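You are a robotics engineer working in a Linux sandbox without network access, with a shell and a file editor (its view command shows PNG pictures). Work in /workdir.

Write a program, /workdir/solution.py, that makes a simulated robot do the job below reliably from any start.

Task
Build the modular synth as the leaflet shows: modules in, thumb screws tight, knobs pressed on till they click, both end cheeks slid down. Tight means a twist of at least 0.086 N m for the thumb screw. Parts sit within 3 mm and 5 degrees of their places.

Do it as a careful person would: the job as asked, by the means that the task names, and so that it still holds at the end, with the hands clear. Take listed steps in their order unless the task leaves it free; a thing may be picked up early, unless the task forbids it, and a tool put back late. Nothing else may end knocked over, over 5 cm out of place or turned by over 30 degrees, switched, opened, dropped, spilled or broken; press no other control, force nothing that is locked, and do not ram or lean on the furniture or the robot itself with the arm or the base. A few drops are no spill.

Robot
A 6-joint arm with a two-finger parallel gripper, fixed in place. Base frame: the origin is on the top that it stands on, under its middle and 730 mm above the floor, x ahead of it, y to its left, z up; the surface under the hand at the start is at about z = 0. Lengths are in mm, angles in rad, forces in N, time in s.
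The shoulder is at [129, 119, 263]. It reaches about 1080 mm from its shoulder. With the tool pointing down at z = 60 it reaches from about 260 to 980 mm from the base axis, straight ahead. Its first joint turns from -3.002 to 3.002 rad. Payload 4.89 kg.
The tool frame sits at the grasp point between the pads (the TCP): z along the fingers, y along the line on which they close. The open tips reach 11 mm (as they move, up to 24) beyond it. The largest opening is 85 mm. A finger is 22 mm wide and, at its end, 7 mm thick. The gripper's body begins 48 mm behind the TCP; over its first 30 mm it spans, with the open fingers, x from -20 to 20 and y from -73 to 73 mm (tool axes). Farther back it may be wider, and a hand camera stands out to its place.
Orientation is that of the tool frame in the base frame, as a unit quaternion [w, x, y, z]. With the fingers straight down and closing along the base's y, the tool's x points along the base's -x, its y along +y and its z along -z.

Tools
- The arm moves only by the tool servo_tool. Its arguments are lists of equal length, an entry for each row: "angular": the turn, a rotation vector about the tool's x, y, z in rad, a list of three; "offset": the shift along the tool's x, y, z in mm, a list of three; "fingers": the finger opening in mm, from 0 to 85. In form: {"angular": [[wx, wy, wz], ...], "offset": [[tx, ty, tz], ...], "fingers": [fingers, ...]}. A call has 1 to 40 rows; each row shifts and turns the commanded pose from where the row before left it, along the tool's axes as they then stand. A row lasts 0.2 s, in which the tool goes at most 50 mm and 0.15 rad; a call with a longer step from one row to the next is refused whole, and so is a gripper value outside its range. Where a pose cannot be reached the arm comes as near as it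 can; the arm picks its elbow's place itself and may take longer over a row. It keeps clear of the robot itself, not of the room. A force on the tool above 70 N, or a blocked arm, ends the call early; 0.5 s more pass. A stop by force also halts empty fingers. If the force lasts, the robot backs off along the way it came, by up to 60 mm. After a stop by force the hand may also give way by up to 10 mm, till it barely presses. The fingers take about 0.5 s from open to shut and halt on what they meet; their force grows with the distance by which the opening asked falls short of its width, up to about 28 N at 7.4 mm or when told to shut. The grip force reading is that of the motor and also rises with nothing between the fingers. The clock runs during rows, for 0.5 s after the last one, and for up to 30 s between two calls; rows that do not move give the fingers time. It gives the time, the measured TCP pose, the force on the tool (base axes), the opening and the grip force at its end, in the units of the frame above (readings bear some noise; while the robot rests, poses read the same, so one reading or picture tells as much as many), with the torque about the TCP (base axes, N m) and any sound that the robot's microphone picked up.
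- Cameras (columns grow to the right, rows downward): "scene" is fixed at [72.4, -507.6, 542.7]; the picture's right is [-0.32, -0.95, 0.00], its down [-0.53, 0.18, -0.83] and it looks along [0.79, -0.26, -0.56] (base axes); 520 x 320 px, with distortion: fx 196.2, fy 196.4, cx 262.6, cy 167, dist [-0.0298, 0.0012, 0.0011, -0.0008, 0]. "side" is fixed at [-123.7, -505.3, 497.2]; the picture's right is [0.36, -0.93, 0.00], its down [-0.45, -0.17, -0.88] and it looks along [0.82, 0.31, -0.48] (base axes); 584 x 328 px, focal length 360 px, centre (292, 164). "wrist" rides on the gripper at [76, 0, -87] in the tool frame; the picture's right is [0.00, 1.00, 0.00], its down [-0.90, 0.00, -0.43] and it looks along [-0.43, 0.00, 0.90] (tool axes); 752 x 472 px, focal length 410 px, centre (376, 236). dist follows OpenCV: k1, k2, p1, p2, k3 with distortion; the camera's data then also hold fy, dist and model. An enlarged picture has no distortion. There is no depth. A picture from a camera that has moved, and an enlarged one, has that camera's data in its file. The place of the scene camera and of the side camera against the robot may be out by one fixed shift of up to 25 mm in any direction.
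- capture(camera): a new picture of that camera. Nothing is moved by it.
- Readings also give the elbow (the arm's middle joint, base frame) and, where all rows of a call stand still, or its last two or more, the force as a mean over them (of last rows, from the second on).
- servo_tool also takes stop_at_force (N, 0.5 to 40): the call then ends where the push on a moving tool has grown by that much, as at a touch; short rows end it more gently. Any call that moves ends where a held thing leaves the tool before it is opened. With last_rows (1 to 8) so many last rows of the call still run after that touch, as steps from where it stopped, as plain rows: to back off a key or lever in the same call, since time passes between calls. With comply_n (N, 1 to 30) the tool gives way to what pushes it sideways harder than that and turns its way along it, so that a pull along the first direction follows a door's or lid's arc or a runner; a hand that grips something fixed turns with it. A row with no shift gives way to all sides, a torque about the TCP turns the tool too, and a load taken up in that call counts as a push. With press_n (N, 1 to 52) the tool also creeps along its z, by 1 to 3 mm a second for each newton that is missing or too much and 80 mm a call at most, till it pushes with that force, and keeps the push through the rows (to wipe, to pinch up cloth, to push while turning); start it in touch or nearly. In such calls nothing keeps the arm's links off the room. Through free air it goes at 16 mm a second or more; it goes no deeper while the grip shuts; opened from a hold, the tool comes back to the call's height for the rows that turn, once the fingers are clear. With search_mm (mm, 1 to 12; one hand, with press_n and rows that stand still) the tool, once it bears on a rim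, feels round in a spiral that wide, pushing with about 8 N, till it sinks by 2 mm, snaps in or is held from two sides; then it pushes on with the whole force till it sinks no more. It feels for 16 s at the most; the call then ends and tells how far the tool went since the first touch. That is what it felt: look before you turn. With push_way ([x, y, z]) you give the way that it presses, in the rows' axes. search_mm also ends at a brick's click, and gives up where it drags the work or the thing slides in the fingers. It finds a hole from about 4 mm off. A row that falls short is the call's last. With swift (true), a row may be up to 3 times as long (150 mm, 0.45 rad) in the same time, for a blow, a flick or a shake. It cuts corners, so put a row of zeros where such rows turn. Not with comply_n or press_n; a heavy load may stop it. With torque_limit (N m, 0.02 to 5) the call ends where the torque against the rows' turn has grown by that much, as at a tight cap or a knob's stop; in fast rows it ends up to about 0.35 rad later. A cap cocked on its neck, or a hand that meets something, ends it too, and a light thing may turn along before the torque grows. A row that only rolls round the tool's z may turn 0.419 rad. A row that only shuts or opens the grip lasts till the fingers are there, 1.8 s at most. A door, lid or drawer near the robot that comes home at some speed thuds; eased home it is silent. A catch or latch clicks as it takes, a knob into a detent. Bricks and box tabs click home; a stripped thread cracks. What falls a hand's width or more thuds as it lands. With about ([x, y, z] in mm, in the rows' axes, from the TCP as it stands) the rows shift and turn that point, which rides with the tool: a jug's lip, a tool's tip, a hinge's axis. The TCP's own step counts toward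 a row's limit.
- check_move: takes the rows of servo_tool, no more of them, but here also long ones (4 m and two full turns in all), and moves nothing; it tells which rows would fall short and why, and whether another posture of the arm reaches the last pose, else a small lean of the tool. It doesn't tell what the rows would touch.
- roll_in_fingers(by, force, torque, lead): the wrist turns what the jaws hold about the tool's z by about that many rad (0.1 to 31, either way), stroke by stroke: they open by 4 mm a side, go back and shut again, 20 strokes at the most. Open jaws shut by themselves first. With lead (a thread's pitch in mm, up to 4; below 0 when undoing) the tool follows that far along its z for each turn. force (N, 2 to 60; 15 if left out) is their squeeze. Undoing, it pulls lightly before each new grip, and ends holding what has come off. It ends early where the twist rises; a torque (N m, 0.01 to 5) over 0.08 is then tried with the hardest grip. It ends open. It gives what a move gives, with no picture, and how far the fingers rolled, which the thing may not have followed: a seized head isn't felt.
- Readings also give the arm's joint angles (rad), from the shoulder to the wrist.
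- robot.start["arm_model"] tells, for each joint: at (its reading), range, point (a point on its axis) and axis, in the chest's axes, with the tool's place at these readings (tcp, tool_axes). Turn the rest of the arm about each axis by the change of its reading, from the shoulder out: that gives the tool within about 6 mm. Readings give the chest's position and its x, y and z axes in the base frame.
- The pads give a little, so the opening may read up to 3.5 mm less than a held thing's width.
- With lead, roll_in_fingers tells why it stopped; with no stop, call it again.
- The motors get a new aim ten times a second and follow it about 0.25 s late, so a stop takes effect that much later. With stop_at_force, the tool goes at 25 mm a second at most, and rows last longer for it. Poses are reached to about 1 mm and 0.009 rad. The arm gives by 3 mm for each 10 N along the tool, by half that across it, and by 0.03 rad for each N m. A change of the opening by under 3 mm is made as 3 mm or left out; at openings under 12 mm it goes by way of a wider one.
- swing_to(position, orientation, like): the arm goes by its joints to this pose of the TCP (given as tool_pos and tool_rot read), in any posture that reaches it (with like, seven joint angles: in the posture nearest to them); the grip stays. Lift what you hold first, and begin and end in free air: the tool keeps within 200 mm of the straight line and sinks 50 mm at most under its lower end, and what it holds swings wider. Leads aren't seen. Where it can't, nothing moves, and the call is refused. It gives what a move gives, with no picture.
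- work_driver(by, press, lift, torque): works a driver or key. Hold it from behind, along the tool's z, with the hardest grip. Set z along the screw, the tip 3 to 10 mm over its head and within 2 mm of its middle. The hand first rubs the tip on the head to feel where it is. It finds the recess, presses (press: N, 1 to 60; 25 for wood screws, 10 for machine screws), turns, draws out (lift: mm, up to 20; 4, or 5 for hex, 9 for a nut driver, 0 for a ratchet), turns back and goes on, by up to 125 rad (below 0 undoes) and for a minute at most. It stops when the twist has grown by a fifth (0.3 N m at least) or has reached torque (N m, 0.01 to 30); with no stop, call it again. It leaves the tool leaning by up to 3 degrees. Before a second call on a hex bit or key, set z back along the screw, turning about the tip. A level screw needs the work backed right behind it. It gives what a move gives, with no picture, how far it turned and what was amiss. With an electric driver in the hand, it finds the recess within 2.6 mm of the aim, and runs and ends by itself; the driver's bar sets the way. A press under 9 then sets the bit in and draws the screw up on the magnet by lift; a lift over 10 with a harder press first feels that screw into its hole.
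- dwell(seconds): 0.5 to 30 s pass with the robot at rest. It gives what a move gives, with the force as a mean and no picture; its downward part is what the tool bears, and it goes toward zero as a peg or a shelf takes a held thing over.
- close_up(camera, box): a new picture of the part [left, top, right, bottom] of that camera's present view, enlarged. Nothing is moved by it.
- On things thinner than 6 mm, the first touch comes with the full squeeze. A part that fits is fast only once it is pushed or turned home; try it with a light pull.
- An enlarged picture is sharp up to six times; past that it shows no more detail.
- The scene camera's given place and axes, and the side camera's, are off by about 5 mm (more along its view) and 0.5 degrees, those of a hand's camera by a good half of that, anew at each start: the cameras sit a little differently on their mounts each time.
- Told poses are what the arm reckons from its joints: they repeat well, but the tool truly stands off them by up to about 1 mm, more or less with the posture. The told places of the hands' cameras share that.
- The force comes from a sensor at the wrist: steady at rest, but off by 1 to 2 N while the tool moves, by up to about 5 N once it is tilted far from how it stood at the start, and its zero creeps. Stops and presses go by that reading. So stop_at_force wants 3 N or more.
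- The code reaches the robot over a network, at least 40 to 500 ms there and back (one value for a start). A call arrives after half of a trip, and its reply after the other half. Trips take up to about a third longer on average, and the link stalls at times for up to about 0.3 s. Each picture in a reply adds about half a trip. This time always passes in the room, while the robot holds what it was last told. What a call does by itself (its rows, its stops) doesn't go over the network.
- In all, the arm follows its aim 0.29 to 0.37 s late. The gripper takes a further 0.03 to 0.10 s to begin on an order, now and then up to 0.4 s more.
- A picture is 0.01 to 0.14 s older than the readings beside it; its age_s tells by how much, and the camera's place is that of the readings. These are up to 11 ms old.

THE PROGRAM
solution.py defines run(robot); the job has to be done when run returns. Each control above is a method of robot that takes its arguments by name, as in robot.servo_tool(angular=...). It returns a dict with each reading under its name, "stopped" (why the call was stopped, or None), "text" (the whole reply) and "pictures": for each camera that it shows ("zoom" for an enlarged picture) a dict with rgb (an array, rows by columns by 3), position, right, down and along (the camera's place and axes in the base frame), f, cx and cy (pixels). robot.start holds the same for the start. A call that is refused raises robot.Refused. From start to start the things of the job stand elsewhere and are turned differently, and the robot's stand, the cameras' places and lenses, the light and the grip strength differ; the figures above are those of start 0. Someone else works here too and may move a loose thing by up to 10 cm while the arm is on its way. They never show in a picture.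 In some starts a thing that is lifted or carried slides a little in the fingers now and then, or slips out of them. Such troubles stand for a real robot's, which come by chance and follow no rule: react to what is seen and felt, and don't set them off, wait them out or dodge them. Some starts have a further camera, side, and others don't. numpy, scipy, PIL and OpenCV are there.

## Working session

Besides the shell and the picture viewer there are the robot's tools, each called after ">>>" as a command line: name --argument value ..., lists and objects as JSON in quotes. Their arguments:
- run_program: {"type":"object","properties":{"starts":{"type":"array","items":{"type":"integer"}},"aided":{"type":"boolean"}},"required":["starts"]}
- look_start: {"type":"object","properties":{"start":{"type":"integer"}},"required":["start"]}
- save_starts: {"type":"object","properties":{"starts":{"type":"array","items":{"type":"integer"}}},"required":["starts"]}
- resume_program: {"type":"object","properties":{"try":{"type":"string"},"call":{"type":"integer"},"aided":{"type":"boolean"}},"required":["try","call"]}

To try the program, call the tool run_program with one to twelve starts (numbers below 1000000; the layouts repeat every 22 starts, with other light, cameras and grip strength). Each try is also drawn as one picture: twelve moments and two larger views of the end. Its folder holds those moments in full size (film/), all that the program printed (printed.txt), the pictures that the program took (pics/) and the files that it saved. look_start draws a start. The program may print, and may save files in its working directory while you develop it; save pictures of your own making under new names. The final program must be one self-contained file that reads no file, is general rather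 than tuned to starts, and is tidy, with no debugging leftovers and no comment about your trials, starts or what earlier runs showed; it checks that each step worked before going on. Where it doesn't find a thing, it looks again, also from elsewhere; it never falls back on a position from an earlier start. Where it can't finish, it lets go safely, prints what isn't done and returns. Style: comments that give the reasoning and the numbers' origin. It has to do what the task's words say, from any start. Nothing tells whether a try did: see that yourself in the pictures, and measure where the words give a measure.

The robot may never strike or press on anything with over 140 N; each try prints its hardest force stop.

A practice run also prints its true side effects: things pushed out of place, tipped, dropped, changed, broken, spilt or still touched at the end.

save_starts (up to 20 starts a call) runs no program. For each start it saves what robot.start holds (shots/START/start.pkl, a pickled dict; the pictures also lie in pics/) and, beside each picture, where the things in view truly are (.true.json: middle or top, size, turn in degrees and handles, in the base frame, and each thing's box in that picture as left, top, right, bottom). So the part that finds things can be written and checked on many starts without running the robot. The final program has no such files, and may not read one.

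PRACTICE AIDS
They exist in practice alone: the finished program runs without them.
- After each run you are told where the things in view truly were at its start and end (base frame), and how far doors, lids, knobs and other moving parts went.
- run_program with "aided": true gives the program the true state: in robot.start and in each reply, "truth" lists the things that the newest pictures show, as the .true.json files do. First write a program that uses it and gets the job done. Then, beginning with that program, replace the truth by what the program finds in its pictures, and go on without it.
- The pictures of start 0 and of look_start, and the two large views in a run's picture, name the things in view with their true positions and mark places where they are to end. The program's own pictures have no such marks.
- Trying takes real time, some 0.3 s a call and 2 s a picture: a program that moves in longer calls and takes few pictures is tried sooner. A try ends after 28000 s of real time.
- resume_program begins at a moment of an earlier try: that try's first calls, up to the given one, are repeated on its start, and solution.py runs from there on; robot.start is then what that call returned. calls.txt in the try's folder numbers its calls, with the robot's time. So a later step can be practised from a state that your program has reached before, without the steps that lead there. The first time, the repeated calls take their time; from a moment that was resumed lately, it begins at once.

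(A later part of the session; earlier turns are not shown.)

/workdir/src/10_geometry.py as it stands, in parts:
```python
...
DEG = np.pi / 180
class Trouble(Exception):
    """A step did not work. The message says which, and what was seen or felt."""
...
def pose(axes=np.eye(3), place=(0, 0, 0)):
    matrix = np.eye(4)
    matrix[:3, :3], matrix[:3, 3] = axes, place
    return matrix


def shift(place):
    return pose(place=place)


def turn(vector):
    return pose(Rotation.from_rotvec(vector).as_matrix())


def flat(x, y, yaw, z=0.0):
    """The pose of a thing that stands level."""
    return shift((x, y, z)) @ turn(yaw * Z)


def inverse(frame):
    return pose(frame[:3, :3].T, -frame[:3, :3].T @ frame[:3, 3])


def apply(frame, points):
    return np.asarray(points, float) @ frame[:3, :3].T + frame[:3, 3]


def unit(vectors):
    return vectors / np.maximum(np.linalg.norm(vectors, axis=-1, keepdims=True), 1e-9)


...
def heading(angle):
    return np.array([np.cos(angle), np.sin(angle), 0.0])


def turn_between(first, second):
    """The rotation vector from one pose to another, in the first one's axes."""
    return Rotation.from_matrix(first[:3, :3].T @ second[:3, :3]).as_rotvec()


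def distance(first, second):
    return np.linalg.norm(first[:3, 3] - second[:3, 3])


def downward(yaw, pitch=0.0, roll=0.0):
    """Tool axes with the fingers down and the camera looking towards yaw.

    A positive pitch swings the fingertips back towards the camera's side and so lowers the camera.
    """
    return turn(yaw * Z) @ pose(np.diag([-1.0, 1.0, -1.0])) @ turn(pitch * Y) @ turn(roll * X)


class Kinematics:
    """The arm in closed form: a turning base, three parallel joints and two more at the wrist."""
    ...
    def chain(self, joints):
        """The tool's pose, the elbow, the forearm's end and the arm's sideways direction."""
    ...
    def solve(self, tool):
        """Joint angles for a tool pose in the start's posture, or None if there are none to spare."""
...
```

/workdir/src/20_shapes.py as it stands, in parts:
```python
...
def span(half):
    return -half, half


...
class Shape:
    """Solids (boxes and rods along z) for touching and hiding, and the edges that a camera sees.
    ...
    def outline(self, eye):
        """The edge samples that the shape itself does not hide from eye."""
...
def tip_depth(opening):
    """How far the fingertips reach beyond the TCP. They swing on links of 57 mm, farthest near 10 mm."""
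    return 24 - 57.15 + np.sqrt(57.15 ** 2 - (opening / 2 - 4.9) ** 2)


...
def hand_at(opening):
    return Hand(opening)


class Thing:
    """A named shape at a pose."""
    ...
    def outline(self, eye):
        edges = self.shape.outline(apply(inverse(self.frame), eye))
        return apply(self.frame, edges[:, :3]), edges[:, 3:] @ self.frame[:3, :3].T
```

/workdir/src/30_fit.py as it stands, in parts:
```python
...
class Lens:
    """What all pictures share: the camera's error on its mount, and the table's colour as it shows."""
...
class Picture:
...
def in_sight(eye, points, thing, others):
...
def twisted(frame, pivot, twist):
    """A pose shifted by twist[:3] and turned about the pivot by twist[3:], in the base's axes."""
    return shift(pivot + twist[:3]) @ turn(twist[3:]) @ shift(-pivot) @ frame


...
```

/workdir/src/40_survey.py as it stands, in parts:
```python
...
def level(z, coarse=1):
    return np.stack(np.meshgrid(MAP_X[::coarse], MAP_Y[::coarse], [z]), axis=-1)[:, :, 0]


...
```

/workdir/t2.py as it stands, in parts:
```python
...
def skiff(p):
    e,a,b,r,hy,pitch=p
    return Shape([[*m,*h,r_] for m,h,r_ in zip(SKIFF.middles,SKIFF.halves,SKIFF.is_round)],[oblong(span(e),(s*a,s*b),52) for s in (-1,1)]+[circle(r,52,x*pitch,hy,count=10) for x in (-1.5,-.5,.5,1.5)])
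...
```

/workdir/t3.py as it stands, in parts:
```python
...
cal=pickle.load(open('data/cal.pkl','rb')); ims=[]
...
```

```bash
cd /workdir
cat > src/50_plan.py <<'E'


# ------------------------------------------------------------------------------------------------
# Planning: where the hand can go, and how it can hold a part both where it lies and where it belongs
# ------------------------------------------------------------------------------------------------

# Where each shape can be gripped: the middle of the grip, the axis of closing (None for any way
# across a round thing), the width, how far below that middle the pads may end, and a cost.
GRIPS = {
    MODULE: [((0, 0, 38), X, 12, (7,), 0.0), ((0, 0, 41), Y, 22, (9, 6), 0.8)],
    CHEEK: [((0, y, 49), X, 16, (8,), abs(y) / 40) for y in (0, -20, 20, -42, 42)],
    SCREW: [((0, 0, 21), None, 16, (7, 4), 0.0)],
    KNOB: [((0, 0, 10), None, 19, (6, 4), 0.0)],
}

# The robot's own base plate, and the space beside it that no camera has looked into.
STAND = Thing("stand", Shape([box((-200, 165), span(225), (0, 110)), box((-400, 70), (-900, 0), (0, 300))]), np.eye(4))

# Nothing loose is higher than the skiff with its knobs, 75 mm, wherever someone may have put it.
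CLEAR_HEIGHT = 90.0

# A place for a part: its pose, how far above that the fingers let go, and the turns that do as well.
Place = collections.namedtuple("Place", "frame let_go spins")
Grasp = collections.namedtuple("Grasp", "tool hover lifted opening width held")


class World:
    """All that is known to stand on the table, and the questions that a move has to ask of it."""

    def __init__(self, kinematics):
        self.kinematics = kinematics
        self.room = self.skiff = self.strip = None
        self.loose, self.filled = [], []

    def seated(self, seat):
        return Thing(seat.name, seat.shape, self.skiff.frame @ seat.frame)

    def things(self, but=None):
        known = [self.room and self.room.leaflet, self.skiff, self.strip, *self.loose]
        return [thing for thing in known if thing and thing is not but] + [
            self.seated(seat) for seat in self.filled if seat is not but]

    def arm_balls(self, joints):
        """The forearm and the wrist's two elbows, as balls: their middles and radii."""
        tool, elbow, end, across = self.kinematics.chain(joints)
        knee = end + self.kinematics.sideways * across
        wrist = tool[:3, 3] - self.kinematics.tool * tool[:3, 2]
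        middles = [*np.linspace(elbow, end, 8)[2:], end - 25 * across, end + 60 * across, knee,
                   knee - 25 * unit(wrist - knee), wrist, wrist - 25 * tool[:3, 2]]
        return np.array(middles), np.full(len(middles), 62.0)

    def spare(self, tool, opening, things, held=None):
        """By how much the arm, the hand and what it holds clear everything, up to 15 mm."""
        joints = self.kinematics.solve(tool)
        if joints is None:
            return -np.inf
        hand = hand_at(round(opening))
        points, room = apply(tool, hand.points), hand.room
        balls, radii = self.arm_balls(joints)
        least = min(15.0, (spatial.distance.cdist(balls[:7], points) - radii[:7, None]).min())
        if held is not None:
            points = np.vstack([points, apply(tool @ held.frame, held.shape.points)])
            room = np.r_[room, np.full(len(held.shape.points), 1.5)]
        least = min(least, (STAND.gap(points[points[:, 0] < 200]) - 5).min(initial=np.inf))
        if self.room:
            least = min(least, (points[:, 2] - self.room.height(points) - room).min())
        points, room = np.vstack([points, balls]), np.r_[room, radii]
        if self.room:
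            walls = np.minimum(self.room.far - points[:, 0], points[:, 1] - self.room.side) - 3
            least = min(least, (np.minimum(walls, points[:, 2]) - room).min())
        low = points[:, 2] - room
        for thing in things:
            middle = thing.middle
            near = low < middle[2] + thing.shape.radius + 15
            near[near] = np.linalg.norm(points[near] - middle, axis=1) < thing.shape.radius + room[near] + 15
            if least >= 0 and near.any():
                least = min(least, (thing.gap(points[near]) - room[near]).min())
        return least

    def spare_along(self, poses, opening, things, held=None):
        least = np.inf
        for tool in poses:
            least = min(least, self.spare(tool, opening, things, held))
            if least < 0:
                break
        return least

    def sweep(self, joints, goal, step):
        """Poses at most step mm apart that take the joints evenly to a goal."""
        target = self.kinematics.solve(goal)
        for count in itertools.count(max(1, int(distance(self.kinematics.chain(joints)[0], goal) / step))):
            poses = [self.kinematics.chain(between)[0] for between in np.linspace(joints, target, count + 1)]
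            if all(distance(*pair) < step and np.linalg.norm(turn_between(*pair)) < 0.14 for pair in zip(poses, poses[1:])):
                return poses[1:-1] + [goal]

    def raised(self, tool, opening, held, height):
        """The pose straight above, with all of the hand over a height; drawn in where reach demands."""
        lowest = apply(tool, hand_at(round(opening)).points)[:, 2].min()
        if held is not None:
            lowest = min(lowest, apply(tool @ held.frame, held.shape.points)[:, 2].min())
        for inward in (0, 15, 40, 80, 140):
            above = shift(max(height - lowest, 0) * Z - inward * unit(tool[:3, 3] * (1, 1, 0))) @ tool
            if self.kinematics.solve(above) is not None:
                return above
        return None

    def route(self, tool, joints, goal, opening, held):
        """Poses that lead up, across and down to a goal without touching anything."""
        things, hub = self.things(), shift((550, -180, 330)) @ downward(-0.4)
        if self.kinematics.solve(goal) is None:
            raise Trouble("a pose is out of reach")
        for height, by_way_of in itertools.product((CLEAR_HEIGHT, 170, 280), ([], [hub])):
            ends = [self.raised(end, opening, held, height) for end in (tool, goal)]
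            if ends[0] is None or ends[1] is None:
                continue
            across, at = [], self.kinematics.solve(ends[0]) if distance(tool, ends[0]) > 1 else joints
            for stop in [*by_way_of, ends[1]]:
                across, at = across + self.sweep(at, stop, 45), self.kinematics.solve(stop)
            up, down = straight(tool, ends[0], 30), straight(ends[1], goal, 22)
            halves = [between(*pair, 0.5) for pair in zip(across, across[1:])]
            if (self.spare_along(across[1:-1] + halves, opening, things, held) >= 4
                    and self.spare_along(up[:-1] + down[:-1], opening, things, held) >= 0):
                return up + across + down
        raise Trouble("there is no free way for the arm")

    def views(self, thing, away):
        """Free poses from which the camera sees a thing, clear above the fingertips, with their worth."""
        things, outward = self.things(), np.arctan2(thing.middle[1], thing.middle[0])
        others = [other for other in things if distance(other.frame, thing.frame) > 0.1]
        for aside, pitch in itertools.product(np.arange(-2.5, 2.6, 0.5), (0.05, -0.3, -0.6)):
            tool = shift(thing.middle) @ downward(outward + aside, pitch) @ shift(-CAMERA_AT - away * CLEAR_SIGHT)
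            if self.spare(tool, 85, things) >= 10:
                eye = apply(tool, CAMERA_AT)
                seen = in_sight(eye, thing.outline(eye)[0], thing, others).mean()
                yield tool, unit(thing.middle - eye), seen - 0.03 * abs(aside) + 0.05 * pitch

    def ways_to(self, place, held, width, things, enough=np.inf):
        """Tool poses that set a held thing in a place, with their spare room, the best first."""
        found = []
        for spin in place.spins:
            tool = shift(place.let_go * Z) @ place.frame @ turn(spin * Z) @ inverse(held.frame)
            if tool[2, 2] > -0.55:
                continue
            above = [shift(rise * Z) @ tool for rise in (0, 12, 35, 80)]
            spare = min(self.spare(tool, width, things), self.spare_along(above, width + LET_GO, things))
            if spare >= 0:
                # A wrist near the middle of its range leaves room to correct the aim.
                found.append((min(spare, 4) - 0.4 * abs(self.kinematics.solve(tool)[5]), tool))
                if len(found) >= enough:
                    break
        return [tool for _, tool in sorted(found, key=lambda pair: -pair[0])]

    def grasps(self, part):
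        """The grasps that reach a part and lift it without touching anything else, the best first."""
        others, waiting = self.things(but=part), []
        for cost, tool, width, held in sorted(grips_on(part), key=lambda grip: grip[0]):
            while waiting and waiting[0][0] <= cost:
                yield heapq.heappop(waiting)[2]
            if self.kinematics.solve(tool) is None:
                continue
            for extra in (16, 10, 6):
                spare = self.spare(tool, width + extra, others + [part])
                if spare >= 0:
                    break
            if spare < 0 or self.spare(tool, width, others) < 0:
                continue
            back = -tool[:3, 2]
            hover = next((shift(85 * way) @ tool for way in (unit(back + Z), back, Z) if self.spare_along(
                [shift(far * way) @ tool for far in (8, 20, 35, 55, 85)], width + extra, others + [part]) >= 0), None)
            lifted = next((shift(UNSEAT * Z + 70 * way) @ tool for way in (Z, unit(back + Z)) if self.spare_along(
                [shift(UNSEAT * Z + far * way) @ tool for far in (0, 15, 35, 70)], width, others, held) >= 0), None)
            if hover is not None and lifted is not None:
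                cost += 0.02 * (16 - extra) + 0.1 * abs(self.kinematics.solve(tool)[5])
                heapq.heappush(waiting, (cost, id(tool), Grasp(tool, hover, lifted, width + extra, width, held)))
        yield from (grasp for _, _, grasp in sorted(waiting))

    def direct_grasp(self, part, place):
        things = self.things(but=part)
        return next((grasp for grasp in itertools.islice(self.grasps(part), 40)
                     if self.ways_to(place, grasp.held, grasp.width, things, enough=1)), None)

    def free_spots(self, but):
        """Bare places on the table with the most room round them, where the arm works easily."""
        points = level(5, 10).reshape(-1, 3)
        # Wood farther than this from the side wall may be the floor: the table is 800 mm deep.
        bare = self.room.bare.copy()
        bare[MAP_Y > self.room.side + 780] = False
        for thing in self.room.explained:
            bare |= thing.gap(level(thing.middle[2]).reshape(-1, 3)).reshape(bare.shape) < 15
        room = np.minimum(CELL * ndimage.distance_transform_edt(bare)[::10, ::10].ravel(), 130)
        for thing in self.things(but):
            room = np.minimum(room, thing.gap(points))
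        worth = room - 0.15 * np.abs(np.hypot(points[:, 0], points[:, 1]) - 620)
        spots = []
        for index in np.argsort(-worth)[:300]:
            if all(np.linalg.norm(points[index, :2] - spot[:2]) > 70 for spot in spots):
                spots.append(np.r_[points[index, :2], room[index]])
        return spots[:4]

    def stopovers(self, part, place):
        """Places on the table from which a part can be taken straight to its own place."""
        rest = shift(8 * Z) @ LYING @ shift(-12 * Z) if part.shape is SCREW else np.eye(4)
        turns = [0.0] if part.shape is KNOB else np.array([0, 1, -1, 2, -2, 3, -3, 4]) * np.pi / 4
        spins = np.arange(12) * np.pi / 6 if part.shape.flanks else [0.0]
        loose, self.loose = self.loose, [thing for thing in self.loose if thing is not part]
        found = []
        for (x, y, room), yaw in itertools.product(self.free_spots(part), turns):
            frame = flat(x, y, np.pi + np.arctan2(y, x) + yaw) @ rest
            if room > part.shape.radius + 5 and len(found) < 8 and self.direct_grasp(part.at(frame), place):
                found.append(Place(frame, 1.0, spins))
        self.loose = loose
        return found


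CAMERA_AT = np.array([76.3, 0.0, -87.0])
# The line of sight through row 170 of the wrist picture, in tool axes; the fingertips stay below row 290.
CLEAR_SIGHT = np.array([-np.sin(0.285), 0.0, np.cos(0.285)])
# A screw stands 10 mm deep in the strip, so every lift begins straight up.
UNSEAT = 13.0
# The fingers let go by opening this much more than the part's width.
LET_GO = 8.0


def between(first, second, share):
    moved = first @ turn(share * turn_between(first, second))
    moved[:3, 3] += share * (second[:3, 3] - first[:3, 3])
    return moved


def straight(first, second, step):
    """Poses along a straight line, without the first one; none if the two are the same."""
    rows = max(distance(first, second) / step, np.linalg.norm(turn_between(first, second)) / 0.12)
    count = int(np.ceil(rows - 1e-6))
    return [between(first, second, (index + 1) / count) for index in range(count)]


def grips_on(part):
    """Every way to close the fingers on a resting part: (cost, tool pose, width, the part in the tool)."""
    axes = part.frame[:3, :3]
    # Where reach runs out, a flat-sided part may be gripped askew: it swings round to the pads.
    askew = [(0, 0)] if part.shape.flanks else list(itertools.product((0, 10, -10, 20, -20), (0, 7, -7, 14, -14)))
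    for middle, axis, width, depths, cost in GRIPS[part.shape]:
        middle = apply(part.frame, middle)
        if axis is None and abs(axes[2, 2]) > 0.9:
            yaws = np.arange(24) * np.pi / 12
        else:
            across = np.cross(axes[:, 2], Z) if axis is None else axes @ axis
            if abs(across[2]) > 0.3:
                continue
            yaws = np.arctan2(across[1], across[0]) + np.array([-0.5, 0.5]) * np.pi
        lying_screw = part.shape is SCREW and len(yaws) == 2
        for yaw, pitch, depth in itertools.product(yaws, np.array([0, 12, -12, 24, -24, 35, -35, 45, -45, 54, -54]) * DEG, depths):
            # The pad's lowest corner ends depth under the grip's middle, and at the middle's height
            # the pad reaches equally far ahead of it and behind it.
            slope, ahead = abs(pitch) + 1e-6, heading(yaw) * (1 if pitch <= 0 else -1)
            behind = depth * np.tan(slope)
            centring = (min(depth / np.tan(slope), 2 * PAD_HALF / np.cos(slope) - behind) - behind) / 2
            tips = middle + (PAD_HALF * np.cos(slope) - centring) * ahead + (PAD_HALF * np.sin(slope) - depth) * Z
            square = shift(tips) @ downward(yaw, pitch) @ shift(-tip_depth(width) * Z)
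            held = part.at(inverse(square) @ part.frame)
            price = cost + 0.1 * (depths[0] - depth) + 0.3 * max(pitch, 0) + abs(pitch + 0.8 * lying_screw)
            for swivel, roll in askew if np.hypot(*middle[:2]) > 880 else [(0, 0)]:
                rise = (width / 2 + 10) * abs(roll) * DEG / 2
                tool = twisted(square, middle, np.r_[rise * Z, roll * DEG * heading(yaw)])
                yield price + (abs(swivel) + 2 * abs(roll)) / 15, twisted(tool, middle, np.r_[0, 0, 0, swivel * DEG * Z]), width, held
E
cat > src/60_arm.py <<'E'


# ------------------------------------------------------------------------------------------------
# The arm: moves, the gripper and the wrist camera
# ------------------------------------------------------------------------------------------------

class Slipped(Trouble):
    """The fingers no longer hold what they held."""


class Arm:
    def __init__(self, robot):
        self.robot, self.reading, self.lens = robot, robot.start, Lens()
        self.opening = min(self.width, 85.0)
        # What the fingers hold, as a thing in the tool frame, and how wide it was when they closed.
        self.held, self.held_width = None, 0.0
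        self.heard = []

    @property
    def tool(self):
        w, x, y, z = self.reading["tool_rot"]
        return pose(Rotation.from_quat([x, y, z, w]).as_matrix(), self.reading["tool_pos"])

    @property
    def joints(self):
        return np.delete(self.reading["joint angles"], 2)

    @property
    def width(self):
        return self.reading["gripper_width"]

    @property
    def carried(self):
        return self.held.at(self.tool @ self.held.frame)

    def call(self, name, **arguments):
        try:
            self.reading = getattr(self.robot, name)(**arguments)
        except self.robot.Refused as refusal:
            raise Trouble(f"{name} was refused: {refusal}") from refusal
        self.heard += [row for row in self.reading["text"].splitlines() if row.startswith("heard")]
        if self.held is not None and self.width < self.held_width - 4:
            name, self.held = self.held.name, None
            raise Slipped(f"the {name} left the fingers")
        return self.reading["stopped"]

    def follow(self, poses, touch=None):
        """Go through the poses. With touch, stop where the push grows by that many N and say if it did."""
        poses = [self.tool, *poses]
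        for first in range(0, len(poses) - 1, 40):
            pairs = list(zip(poses[first:first + 40], poses[first + 1:]))
            stopped = self.call(
                "servo_tool", angular=[turn_between(*pair).tolist() for pair in pairs],
                offset=[(inverse(here) @ there)[:3, 3].tolist() for here, there in pairs],
                fingers=[float(self.opening)] * len(pairs), **({"stop_at_force": touch} if touch else {}))
            if stopped and touch:
                return True
            if stopped:
                raise Trouble(f"a move was stopped: {stopped}")
        if distance(self.tool, poses[-1]) > 8:
            raise Trouble("a move fell short")
        return False

    def line(self, goal, step=20.0, touch=None):
        return self.follow(straight(self.tool, goal, step), touch)

    def settle(self, goal, point=(0, 0, 0), within=0.35):
        """Poses are reached to about 1 mm. Nudging brings a point of the tool closer, in plan, than that."""
        for _ in range(4):
            if np.linalg.norm((apply(self.tool, point) - apply(goal, point))[:2]) < within:
                break
            self.line(goal)

    def set_fingers(self, opening):
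        self.opening = opening
        self.follow([self.tool] * 3)

    def picture(self, thing=None, margin=10.0):
        """A new wrist picture: the whole view, or enlarged so that a thing and a margin round it fill it."""
        if thing is None:
            return Picture(self.robot.capture(camera="wrist")["pictures"]["wrist"], self.lens, self.tool, self.width)
        start = self.robot.start["pictures"]["wrist"]
        size = np.array(start["rgb"].shape[1::-1])
        camera = self.tool @ self.camera_in_tool @ self.lens.error
        local = apply(inverse(camera) @ thing.frame, thing.shape.points)
        depth = np.maximum(local[:, 2:], 30)
        low, high = (np.clip(pick(size / 2 + start["f"] * (local[:, :2] + side * margin) / depth, axis=0), 0, size)
                     for pick, side in ((np.min, -1), (np.max, 1)))
        # Enlarging shows more detail up to six times.
        half = size / 2 * max(((high - low) / size).max(), 1 / 5.5)
        middle = np.clip((low + high) / 2, half, size - half)
        frame = np.rint(np.r_[middle - half, middle + half]).astype(int).tolist()
        data = self.robot.close_up(camera="wrist", box=frame)["pictures"]["zoom"]
        return Picture(data, self.lens, self.tool, self.width)

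    @functools.cached_property
    def camera_in_tool(self):
        start = Arm(self.robot)
        return inverse(start.tool) @ Picture(self.robot.start["pictures"]["wrist"], self.lens, start.tool, 85).told
E
cat > src/70_job.py <<'E'


# ------------------------------------------------------------------------------------------------
# The job
# ------------------------------------------------------------------------------------------------

class Seat:
    """Where a part ends, in the skiff's frame.

    host is the seat of the module that it goes into, if any. meets is how far above its end the part
    first reaches what it fits into, and let_go how far above it the fingers must be able to take it.
    """

    def __init__(self, label, name, shape, frame, host, meets, let_go):
        self.label, self.name, self.shape, self.frame = label, name, shape, frame
        self.host, self.meets, self.let_go = host, meets, let_go


def list_seats():
    """The leaflet's steps in their order."""
    sunk = RAIL_TOP - (PANEL_TOP - PANEL_THICK)
    panel = RAIL_TOP + PANEL_THICK
    # A module's can has to pass between the rails; the front pins stand 7 mm higher.
    modules = [Seat(f"{name} module", name, MODULE, flat(x, 0, 0, sunk), None, 59 - sunk, 0)
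               for name, x in zip(MODULES, BAYS)]
    # A tight screw's collar lies on the panel. It stands by itself once its tip is 2 mm into the rail.
    screws = [Seat(f"thumb screw of the {module.name}", "screw", SCREW, flat(x, HOLE_Y, 0, panel - 10), module, 10, 5.8)
              for module, x in zip(modules, BAYS)]
    # A knob clicks home just above the nut, 11.5 mm down the shaft.
    knobs = [Seat(f"{row} {name}", name, KNOB, flat(x, y, 0, panel + 3.5), module, 11.5, 0)
             for name, module, x in zip(KNOBS, modules, BAYS) for row, y in (("rear", SHAFT_Y), ("front", -SHAFT_Y))]
    # A cheek ends on the floor plate. The inner finger cannot follow it below the panels.
    cheeks = [Seat(f"{end} cheek", "cheek", CHEEK, flat(side * (RAIL_END + CHEEK_HALF + 0.3), 0, yaw, FLOOR_TOP),
                   None, panel - FLOOR_TOP, 13) for end, side, yaw in (("left", -1, np.pi), ("right", 1, 0))]
    return modules + screws + knobs + cheeks


# Camera places (x, y, z) and pitches for an overview: two rows along the table, above the leaflet's top.
STATIONS = ((250, -130, 480, 0.2), (430, -130, 480, 0.2), (610, -130, 480, 0.2), (790, -100, 410, -0.1),
            (750, -400, 410, -0.1), (600, -400, 480, 0.2), (420, -400, 480, 0.2), (240, -400, 480, 0.2))

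# Misses that the aim is corrected by in turn, when a part lands beside its hole (mm, in the seat's axes).
PROBES = ((0, 0), (0, 0), (1, 0), (-1, 0), (0, 1), (0, -1), (1.3, 1.3), (-1.3, -1.3), (1.3, -1.3), (-1.3, 1.3))


class Lost(Trouble):
    """A thing is not where it was last seen."""


class Builder:
    def __init__(self, robot):
        self.arm, self.world = Arm(robot), World(Kinematics(robot.start))
        self.seats, self.finished = list_seats(), []
        self.surveys, self.calibrated = 0, False
        self.checked, self.false_leads = [], []

    # ---- moving and looking ----

    def travel(self, goal, opening=None):
        arm = self.arm
        if opening is not None:
            arm.opening = opening
        width = arm.held_width if arm.held else max(arm.width, arm.opening)
        # The still row lets the arm, which lags by a third of a second, come to rest before a picture.
        arm.follow(self.world.route(arm.tool, arm.joints, goal, width, arm.held) + [goal])

    def look_at(self, thing, liking=lambda sight: 0.0, away=280.0):
        views = list(self.world.views(thing, away)) or list(self.world.views(thing, away + 90))
        if not views:
            raise Trouble(f"there is no place to look at the {thing.name} from")
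        self.travel(max(views, key=lambda view: view[2] + liking(view[1]))[0], 85.0)
        return self.arm.picture(thing, margin=14)

    def overview(self):
        """Pictures of the whole table. Each new round is taken from other places than the one before."""
        arm, world, pictures = self.arm, self.world, []
        if world.room is None:
            arm.line(shift(max(380 - arm.tool[2, 3], 0) * Z) @ arm.tool, 40)
        aside, yaw = ((0, 0), 0), ((25, 50), -0.3), ((25, -25), -0.5), ((-25, 20), 0.25)[:0] or ((-20, 20), 0.2)
        return pictures
E
echo
```

```text
(no output)
```

```bash
cd /workdir && ls -la . src && wc -l src/*.py && cat src/10_geometry.py src/20_shapes.py
```

```text
.:
total 112
drwxr-xr-x  9 agent agent 4096 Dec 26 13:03 .
drwxr-xr-x 22 root  root  4096 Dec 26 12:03 ..
-rw-r--r--  1 agent agent 3345 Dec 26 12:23 base.py
-rw-r--r--  1 agent agent  176 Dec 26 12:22 c0.npy
drwxr-xr-x  2 agent agent 4096 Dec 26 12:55 data
-rw-r--r--  1 agent agent 3491 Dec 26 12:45 dev_collect.py
-rw-r--r--  1 agent agent 2191 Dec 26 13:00 dv.py
-rw-r--r--  1 agent agent 4827 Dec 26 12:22 geo0.py
-rw-r--r--  1 agent agent  583 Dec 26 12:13 mont.py
-rw-r--r--  1 agent agent 4344 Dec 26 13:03 p.py
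drwxr-xr-x  2 agent agent 4096 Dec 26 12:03 pics
drwxr-xr-x 22 agent agent 4096 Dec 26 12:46 runs
drwxr-xr-x 26 agent agent 4096 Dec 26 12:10 shots
-rw-r--r--  1 agent agent 8530 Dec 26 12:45 solution.py
drwxr-xr-x  2 agent agent 4096 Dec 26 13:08 src
drwxr-xr-x  3 agent agent 4096 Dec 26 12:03 start0
-rw-r--r--  1 agent agent 1337 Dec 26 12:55 t1.py
-rw-r--r--  1 agent agent 2553 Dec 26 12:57 t2.py
-rw-r--r--  1 agent agent 1834 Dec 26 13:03 t3.py
-rw-r--r--  1 agent agent 1408 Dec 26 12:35 t4.py
-rw-r--r--  1 agent agent  990 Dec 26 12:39 t5.py
-rw-r--r--  1 agent agent  589 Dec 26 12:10 tools_truth.py
drwxr-xr-x  2 agent agent 4096 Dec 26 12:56 v

src:
total 84
drwxr-xr-x 2 agent agent  4096 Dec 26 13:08 .
drwxr-xr-x 9 agent agent  4096 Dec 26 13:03 ..
-rw-r--r-- 1 agent agent  5074 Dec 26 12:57 10_geometry.py
-rw-r--r-- 1 agent agent 11076 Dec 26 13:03 20_shapes.py
-rw-r--r-- 1 agent agent 12039 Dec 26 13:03 30_fit.py
-rw-r--r-- 1 agent agent  9999 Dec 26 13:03 40_survey.py
-rw-r--r-- 1 agent agent 15179 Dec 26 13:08 50_plan.py
-rw-r--r-- 1 agent agent  4518 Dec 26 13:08 60_arm.py
-rw-r--r-- 1 agent agent  4153 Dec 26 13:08 70_job.py
  127 src/10_geometry.py
  224 src/20_shapes.py
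  226 src/30_fit.py
  190 src/40_survey.py
  265 src/50_plan.py
   99 src/60_arm.py
   80 src/70_job.py
 1211 total
import functools
import itertools

import cv2
import numpy as np
from scipy import ndimage, optimize, spatial
from scipy.spatial.transform import Rotation

X, Y, Z = np.eye(3)
DEG = np.pi / 180


class Trouble(Exception):
    """A step did not work. The message says which, and what was seen or felt."""


# ------------------------------------------------------------------------------------------------
# Poses: 4 x 4 matrices, lengths in mm
# ------------------------------------------------------------------------------------------------

def pose(axes=np.eye(3), place=(0, 0, 0)):
    matrix = np.eye(4)
    matrix[:3, :3], matrix[:3, 3] = axes, place
    return matrix


def shift(place):
    return pose(place=place)


def turn(vector):
    return pose(Rotation.from_rotvec(vector).as_matrix())


def flat(x, y, yaw, z=0.0):
    """The pose of a thing that stands level."""
    return shift((x, y, z)) @ turn(yaw * Z)


def inverse(frame):
    return pose(frame[:3, :3].T, -frame[:3, :3].T @ frame[:3, 3])


def apply(frame, points):
    return np.asarray(points, float) @ frame[:3, :3].T + frame[:3, 3]


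def unit(vectors):
    return vectors / np.maximum(np.linalg.norm(vectors, axis=-1, keepdims=True), 1e-9)


def yaw_of(frame):
    return np.arctan2(frame[1, 0], frame[0, 0])


def heading(angle):
    return np.array([np.cos(angle), np.sin(angle), 0.0])


def turn_between(first, second):
    """The rotation vector from one pose to another, in the first one's axes."""
    return Rotation.from_matrix(first[:3, :3].T @ second[:3, :3]).as_rotvec()


def distance(first, second):
    return np.linalg.norm(first[:3, 3] - second[:3, 3])


def downward(yaw, pitch=0.0, roll=0.0):
    """Tool axes with the fingers down and the camera looking towards yaw.

    A positive pitch swings the fingertips back towards the camera's side and so lowers the camera.
    """
    return turn(yaw * Z) @ pose(np.diag([-1.0, 1.0, -1.0])) @ turn(pitch * Y) @ turn(roll * X)


class Kinematics:
    """The arm in closed form: a turning base, three parallel joints and two more at the wrist."""

    def __init__(self, start):
        model = start["arm_model"]
        points, axes = np.array(model["point"]), np.array(model["axis"])
        tcp, across = np.array(model["tcp"]), axes[1]
        wrist = points[6] + axes[6] * ((points[5] - points[6]) @ axes[6])
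        self.shoulder = points[0] + start["chest position"]
        self.upper, self.fore, self.link = (
            np.linalg.norm(np.cross(far - near, across))
            for near, far in ((points[1], points[3]), (points[3], points[4]), (points[4], wrist)))
        self.sideways = (wrist - points[0]) @ across
        self.tool = np.linalg.norm(tcp - wrist)
        self.ranges = np.delete(model["range"], 2, axis=0)     # the third entry is a dummy joint

    def chain(self, joints):
        """The tool's pose, the elbow, the forearm's end and the arm's sideways direction."""
        base, lift, bend, pitch, swing, roll = joints
        out, across = heading(base), heading(base + np.pi / 2)
        elbow = self.shoulder + self.upper * (np.sin(lift) * out + np.cos(lift) * Z)
        end = elbow + self.fore * (np.sin(lift + bend) * out + np.cos(lift + bend) * Z)
        frame = turn(base * Z) @ turn((lift + bend - pitch) * Y)
        wrist = end + self.link * frame[:3, 0] + self.sideways * across
        frame = frame @ turn((np.pi / 2 - swing) * X) @ downward(-roll)
        return pose(frame[:3, :3], wrist + self.tool * frame[:3, 2]), elbow, end, across

    def solve(self, tool):
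        """Joint angles for a tool pose in the start's posture, or None if there are none to spare."""
        along = tool[:3, 2]
        wrist = tool[:3, 3] - self.tool * along - self.shoulder
        radius = np.hypot(wrist[0], wrist[1])
        if radius < 1.2 * self.sideways:
            return None
        base = np.arctan2(wrist[1], wrist[0]) - np.arcsin(self.sideways / radius)
        out, across = heading(base), heading(base + np.pi / 2)
        swing = np.arccos(np.clip(along @ across, -1, 1))
        lean = np.arctan2(-along @ out, -along[2])
        ahead, up = wrist @ out - self.link * np.cos(lean), wrist[2] + self.link * np.sin(lean)
        cosine = (ahead ** 2 + up ** 2 - self.upper ** 2 - self.fore ** 2) / (2 * self.upper * self.fore)
        if abs(cosine) > 1 or np.sin(swing) < 0.3:
            return None
        bend = np.arccos(cosine)
        lift = np.arctan2(ahead, up) - np.arctan2(self.fore * np.sin(bend), self.upper + self.fore * cosine)
        back = -(np.cos(lean) * out - np.sin(lean) * Z)
        roll = np.arctan2(np.cross(along, back) @ tool[:3, 0], back @ tool[:3, 0])
        joints = np.array([base, lift, bend, lift + bend - lean, swing, roll])
        # The elbow needs more room than the rest: nearly straight, it swings far for a millimetre.
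        spare = np.array([0.05, 0.05, 0.03, 0.05, 0.05, 0.08])
        inside = (joints > self.ranges[:, 0] + spare) & (joints < self.ranges[:, 1] - spare)
        return joints if inside.all() and bend > 0.14 else None


# ------------------------------------------------------------------------------------------------
# Shapes: the kit's parts and the hand, as measured in close pictures from several sides
# ------------------------------------------------------------------------------------------------

def box(xs, ys, zs, is_round=False):
    low, high = np.sort([xs, ys, zs]).T
    return [*(low + high) / 2, *(high - low) / 2, is_round]


def rod(radius, zs, x=0.0, y=0.0):
    return box((x - radius, x + radius), (y - radius, y + radius), zs, True)


def span(half):
    return -half, half


def line(first, second, step=3.0):
    """Edge samples are rows of a point and the edge's direction there."""
    first, second = np.array(first, float), np.array(second, float)
    count = max(1, round(np.linalg.norm(second - first) / step))
    points = first + np.outer((np.arange(count) + 0.5) / count, second - first)
    return np.c_[points, np.tile(unit(second - first), (count, 1))]


def path(corners, step=3.0):
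    return np.vstack([line(first, second, step) for first, second in zip(corners, corners[1:])])


def oblong(xs, ys, z, step=3.0):
    return path([(xs[i], ys[j], z) for i, j in ((0, 0), (1, 0), (1, 1), (0, 1), (0, 0))], step)


def posts(xs, ys, zs):
    return np.vstack([line((x, y, zs[0]), (x, y, zs[1])) for x in xs for y in ys])


def circle(radius, z, x=0.0, y=0.0, count=16):
    angles = (np.arange(count) + 0.5) * 2 * np.pi / count
    cos, sin = np.cos(angles), np.sin(angles)
    return np.c_[x + radius * cos, y + radius * sin, np.full(count, z), -sin, cos, np.zeros(count)]


class Shape:
    """Solids (boxes and rods along z) for touching and hiding, and the edges that a camera sees.

    Some outlines depend on the line of sight: flanks lists (radius, from, to) for round things, and
    rounding is the radius of the edges of a block that shows no sharp edge but its silhouette.
    """

    def __init__(self, solids, edges=(np.zeros((0, 6)),), flanks=(), rounding=0.0):
        solids = np.array(solids, float)
        self.middles, self.halves, self.is_round = solids[:, :3], solids[:, 3:6], solids[:, 6] > 0
        self.edges, self.flanks, self.rounding = np.vstack(edges), flanks, rounding
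        self.low, self.high = (self.middles - self.halves).min(axis=0), (self.middles + self.halves).max(axis=0)
        self.middle, self.radius = (self.low + self.high) / 2, np.linalg.norm(self.high - self.low) / 2

    def gap(self, points):
        """The distance from each point to the nearest solid, below zero inside."""
        offsets = np.abs(points[:, None] - self.middles)
        beyond = offsets - self.halves
        radial = np.hypot(offsets[..., 0], offsets[..., 1]) - self.halves[:, 0]
        beyond[..., 0] = np.where(self.is_round, radial, beyond[..., 0])
        beyond[..., 1] = np.where(self.is_round, -np.inf, beyond[..., 1])
        outside = np.linalg.norm(np.maximum(beyond, 0), axis=2)
        return (outside + np.minimum(beyond.max(axis=2), 0)).min(axis=1)

    def hides(self, eye, points, swell):
        """Which points lie behind the solids, grown by swell, as seen from eye."""
        rays, start, halves = (points - eye)[:, None] + 1e-9, eye - self.middles, self.halves + swell
        first, second = (-halves - start) / rays, (halves - start) / rays
        enter, leave = np.minimum(first, second).max(axis=2), np.maximum(first, second).min(axis=2)
        square = (rays[..., :2] ** 2).sum(axis=2)
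        nearest = -(rays[..., :2] * start[:, :2]).sum(axis=2) / square
        chord = nearest ** 2 - ((start[:, :2] ** 2).sum(axis=1) - halves[:, 0] ** 2) / square
        chord = np.where(self.is_round, np.sign(chord) * np.sqrt(np.abs(chord)), np.inf)
        enter, leave = np.maximum(enter, nearest - chord), np.minimum(leave, nearest + chord)
        return (np.maximum(enter, 0) < np.minimum(leave, 1)).any(axis=1)

    def outline(self, eye):
        """The edge samples that the shape itself does not hide from eye."""
        edges = [self.edges]
        for radius, low, high in self.flanks:
            reach = np.hypot(eye[0], eye[1])
            for side in (-1, 1) if reach > 2 * radius else ():
                x, y, _ = radius * heading(np.arctan2(eye[1], eye[0]) + side * np.arccos(radius / reach))
                edges.append(line((x, y, low), (x, y, high), step=0.8))
        for along, first, second in (np.roll(np.eye(3), roll, axis=0) for roll in range(3) if self.rounding):
            core = self.halves[0] - self.rounding
            for one, other in itertools.product((first, -first), (second, -second)):
                middle = self.middles[0] + (one + other) * core
                if (one @ (eye - middle)) * (other @ (eye - middle)) < 0:
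                    out = unit(np.cross(along, eye - middle))
                    middle = middle + self.rounding * out * np.sign(out @ (one + other))
                    edges.append(line(middle - along * core, middle + along * core, step=2))
        edges = np.vstack(edges)
        return edges[~self.hides(eye, edges[:, :3], -0.25 - 0.3 * self.rounding)]

    def skin(self, index, step):
        """Points about step apart all over one solid."""
        half = self.halves[index]
        axes = [np.linspace(-size, size, int(np.ceil(2 * size / step)) + 1) for size in half]
        points = np.stack(np.meshgrid(*axes), axis=-1).reshape(-1, 3)
        points = points[(np.abs(points) > half - 1e-6).any(axis=1)]
        if self.is_round[index]:
            points[:, :2] *= half[0] / np.maximum(np.hypot(points[:, :1], points[:, 1:2]), half[0])
        return points + self.middles[index]


# The skiff: x along its rails, y towards the rear rail, which has the threaded holes.
BAYS = (-76.95, -25.65, 25.65, 76.95)
RAIL_TOP, RAIL_END, FLOOR_TOP = 52.0, 106.7, 4.0
HOLE_Y, SHAFT_Y, JACK = 58.9, 25.0, (16.0, -51.0)
SKIFF = Shape(
    [box(span(RAIL_END), span(68.8), (0, RAIL_TOP)), box(span(124), span(69), (0, FLOOR_TOP)),
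     box(span(113.2), span(24), (0, 49.5))],
    [oblong(span(RAIL_END), (side * 51.2, side * 68.8), RAIL_TOP) for side in (-1, 1)]
    + [circle(1.9, RAIL_TOP, x, HOLE_Y, count=10) for x in BAYS])

# A module: a can under a panel with a handle and two shafts. Its y is the skiff's once it is seated.
PANEL_TOP, PANEL_THICK = 28.0, 2.0
MODULE = Shape(
    [box(span(25.15), span(64.2), (PANEL_TOP - PANEL_THICK, PANEL_TOP)), box(span(22), span(50), (0, 26.5)),
     box(span(6), span(11), (27, 47.5))]
    + [rod(radius, (27, top), 0, y) for y in span(SHAFT_Y) for radius, top in ((3, 43), (5.5, 31))]
    + [rod(4, (27, 30.7), x, JACK[1]) for x in span(JACK[0])],
    [oblong(span(25.15), span(64.2), PANEL_TOP)]
    + [circle(radius, PANEL_TOP, 0, y, count=24) for y in span(SHAFT_Y) for radius in (10.6, 12.5)]
    + [circle(2.5, PANEL_TOP, 0, y, count=10) for y in span(HOLE_Y)]
    + [circle(radius, 30.7, x, JACK[1], count=10) for x in span(JACK[0]) for radius in (1.6, 3.9)])

# An end cheek: its slot opens downward and towards -x.
CHEEK_HALF, CHEEK_TOP, SLOT_HALF = 8.0, 56.0, 21.0
CHEEK = Shape(
    [box(span(CHEEK_HALF), span(68.8), (0.4, CHEEK_TOP - 0.4))],
    [line((-CHEEK_HALF, y, 0), (-CHEEK_HALF, y, 44), step=2) for y in span(SLOT_HALF)], rounding=1.5)

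# A thumb screw stands on its tip: shank, collar and knurled head.
SCREW = Shape(
    [rod(1.8, (0, 10.5)), rod(4.9, (10, 14.5)), rod(7.9, (14, 23.8))],
    [circle(7.9, 14, count=32), circle(7.7, 23.8, count=32), circle(4.9, 10, count=20), circle(0.85, 0, count=8)],
    [(1.8, 1.5, 10), (4.9, 10, 14), (7.9, 14, 23.5)])

KNOB_TOP = 17.0
KNOB = Shape(
    [rod(9.5, (0, 15.4)), rod(8, (15, KNOB_TOP))],
    [circle(9.5, 0, count=32), circle(9.5, 15.4, count=32), circle(8, KNOB_TOP, count=32)],
    [(9.5, 0, 15.4)])

# A wooden strip, in whose holes screws may stand.
STRIP_TOP, STRIP_HOLES = 18.0, (-75.0, -25.0, 25.0, 75.0)
STRIP = Shape(
    [box(span(100), span(17.8), (0, STRIP_TOP))],
    [oblong(span(100), span(17.8), STRIP_TOP)] + [circle(2.5, STRIP_TOP, x, count=8) for x in STRIP_HOLES])

# A leaflet's sheet, from the middle of its lower edge. It leans back by 30 degrees on a hollow stand.
LEAFLET_HALF, LEAFLET_LENGTH, LEAFLET_LEAN, LEAFLET_FOOT = 210.0, 304.0, 30 * DEG, 195.0
LEAFLET = Shape(
    [box(span(LEAFLET_HALF), (-100, 0), (0, LEAFLET_LENGTH))],
    [path([(x, 0, z) for x, z in ((-LEAFLET_HALF, LEAFLET_LENGTH), (-LEAFLET_HALF, 0), (LEAFLET_HALF, 0),
                                  (LEAFLET_HALF, LEAFLET_LENGTH))], step=8)])

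PAD_HALF, PAD_THICK = 11.0, 7.0


def tip_depth(opening):
    """How far the fingertips reach beyond the TCP. They swing on links of 57 mm, farthest near 10 mm."""
    return 24 - 57.15 + np.sqrt(57.15 ** 2 - (opening / 2 - 4.9) ** 2)


class Hand:
    """The gripper, its camera and the last wrist joint in the tool frame, at one opening."""

    def __init__(self, opening):
        tip, inner = tip_depth(opening), opening / 2
        # Each solid with the room that it has to keep and the spacing of the points that stand for it.
        parts = [(box(span(20), span(40), (-95, -46)), 5, 15), (rod(38, (-135, -78)), 6, 14),
                 (rod(40, (-200, -135)), 10, 20), (box((36, 99), span(13), (-120, -83)), 6, 12),
                 (box((-56, -36), span(20), (-126, -82)), 6, 14)]
        for side in (-1, 1):
            def finger(half, near, far, zs):
                return box(span(half), (side * near, side * far), zs)
            parts += [(finger(PAD_HALF, inner, inner + PAD_THICK, (tip - 37.5, tip)), 0.7, 5),
                      (finger(7.5, inner + PAD_THICK, inner + 13.5, (tip - 40, tip - 4.5)), 1.2, 6),
                      (finger(14, inner, inner + 33, (tip - 58, tip - 39)), 3, 10),
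                      (finger(15, 35, 62 + opening / 8, (-85, tip - 55)), 5, 15)]
        self.shape = Shape([solid for solid, _, _ in parts])
        skins = [self.shape.skin(index, step) for index, (_, _, step) in enumerate(parts)]
        self.points = np.vstack(skins)
        self.room = np.concatenate([np.full(len(skin), part[1]) for skin, part in zip(skins, parts)])
        # What can come between the camera and the work: the fingers, with their links' front edges.
        self.fingers = Shape([solid for solid, _, _ in parts[5:]])


@functools.cache
def hand_at(opening):
    return Hand(opening)


class Thing:
    """A named shape at a pose."""

    def __init__(self, name, shape, frame):
        self.name, self.shape, self.frame = name, shape, frame

    def at(self, frame):
        return Thing(self.name, self.shape, frame)

    @property
    def middle(self):
        return apply(self.frame, self.shape.middle)

    def gap(self, points):
        return self.shape.gap(apply(inverse(self.frame), points))

    def hides(self, eye, points, swell):
        into = inverse(self.frame)
        return self.shape.hides(apply(into, eye), apply(into, points), swell)

    def outline(self, eye):
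        edges = self.shape.outline(apply(inverse(self.frame), eye))
        return apply(self.frame, edges[:, :3]), edges[:, 3:] @ self.frame[:3, :3].T
```

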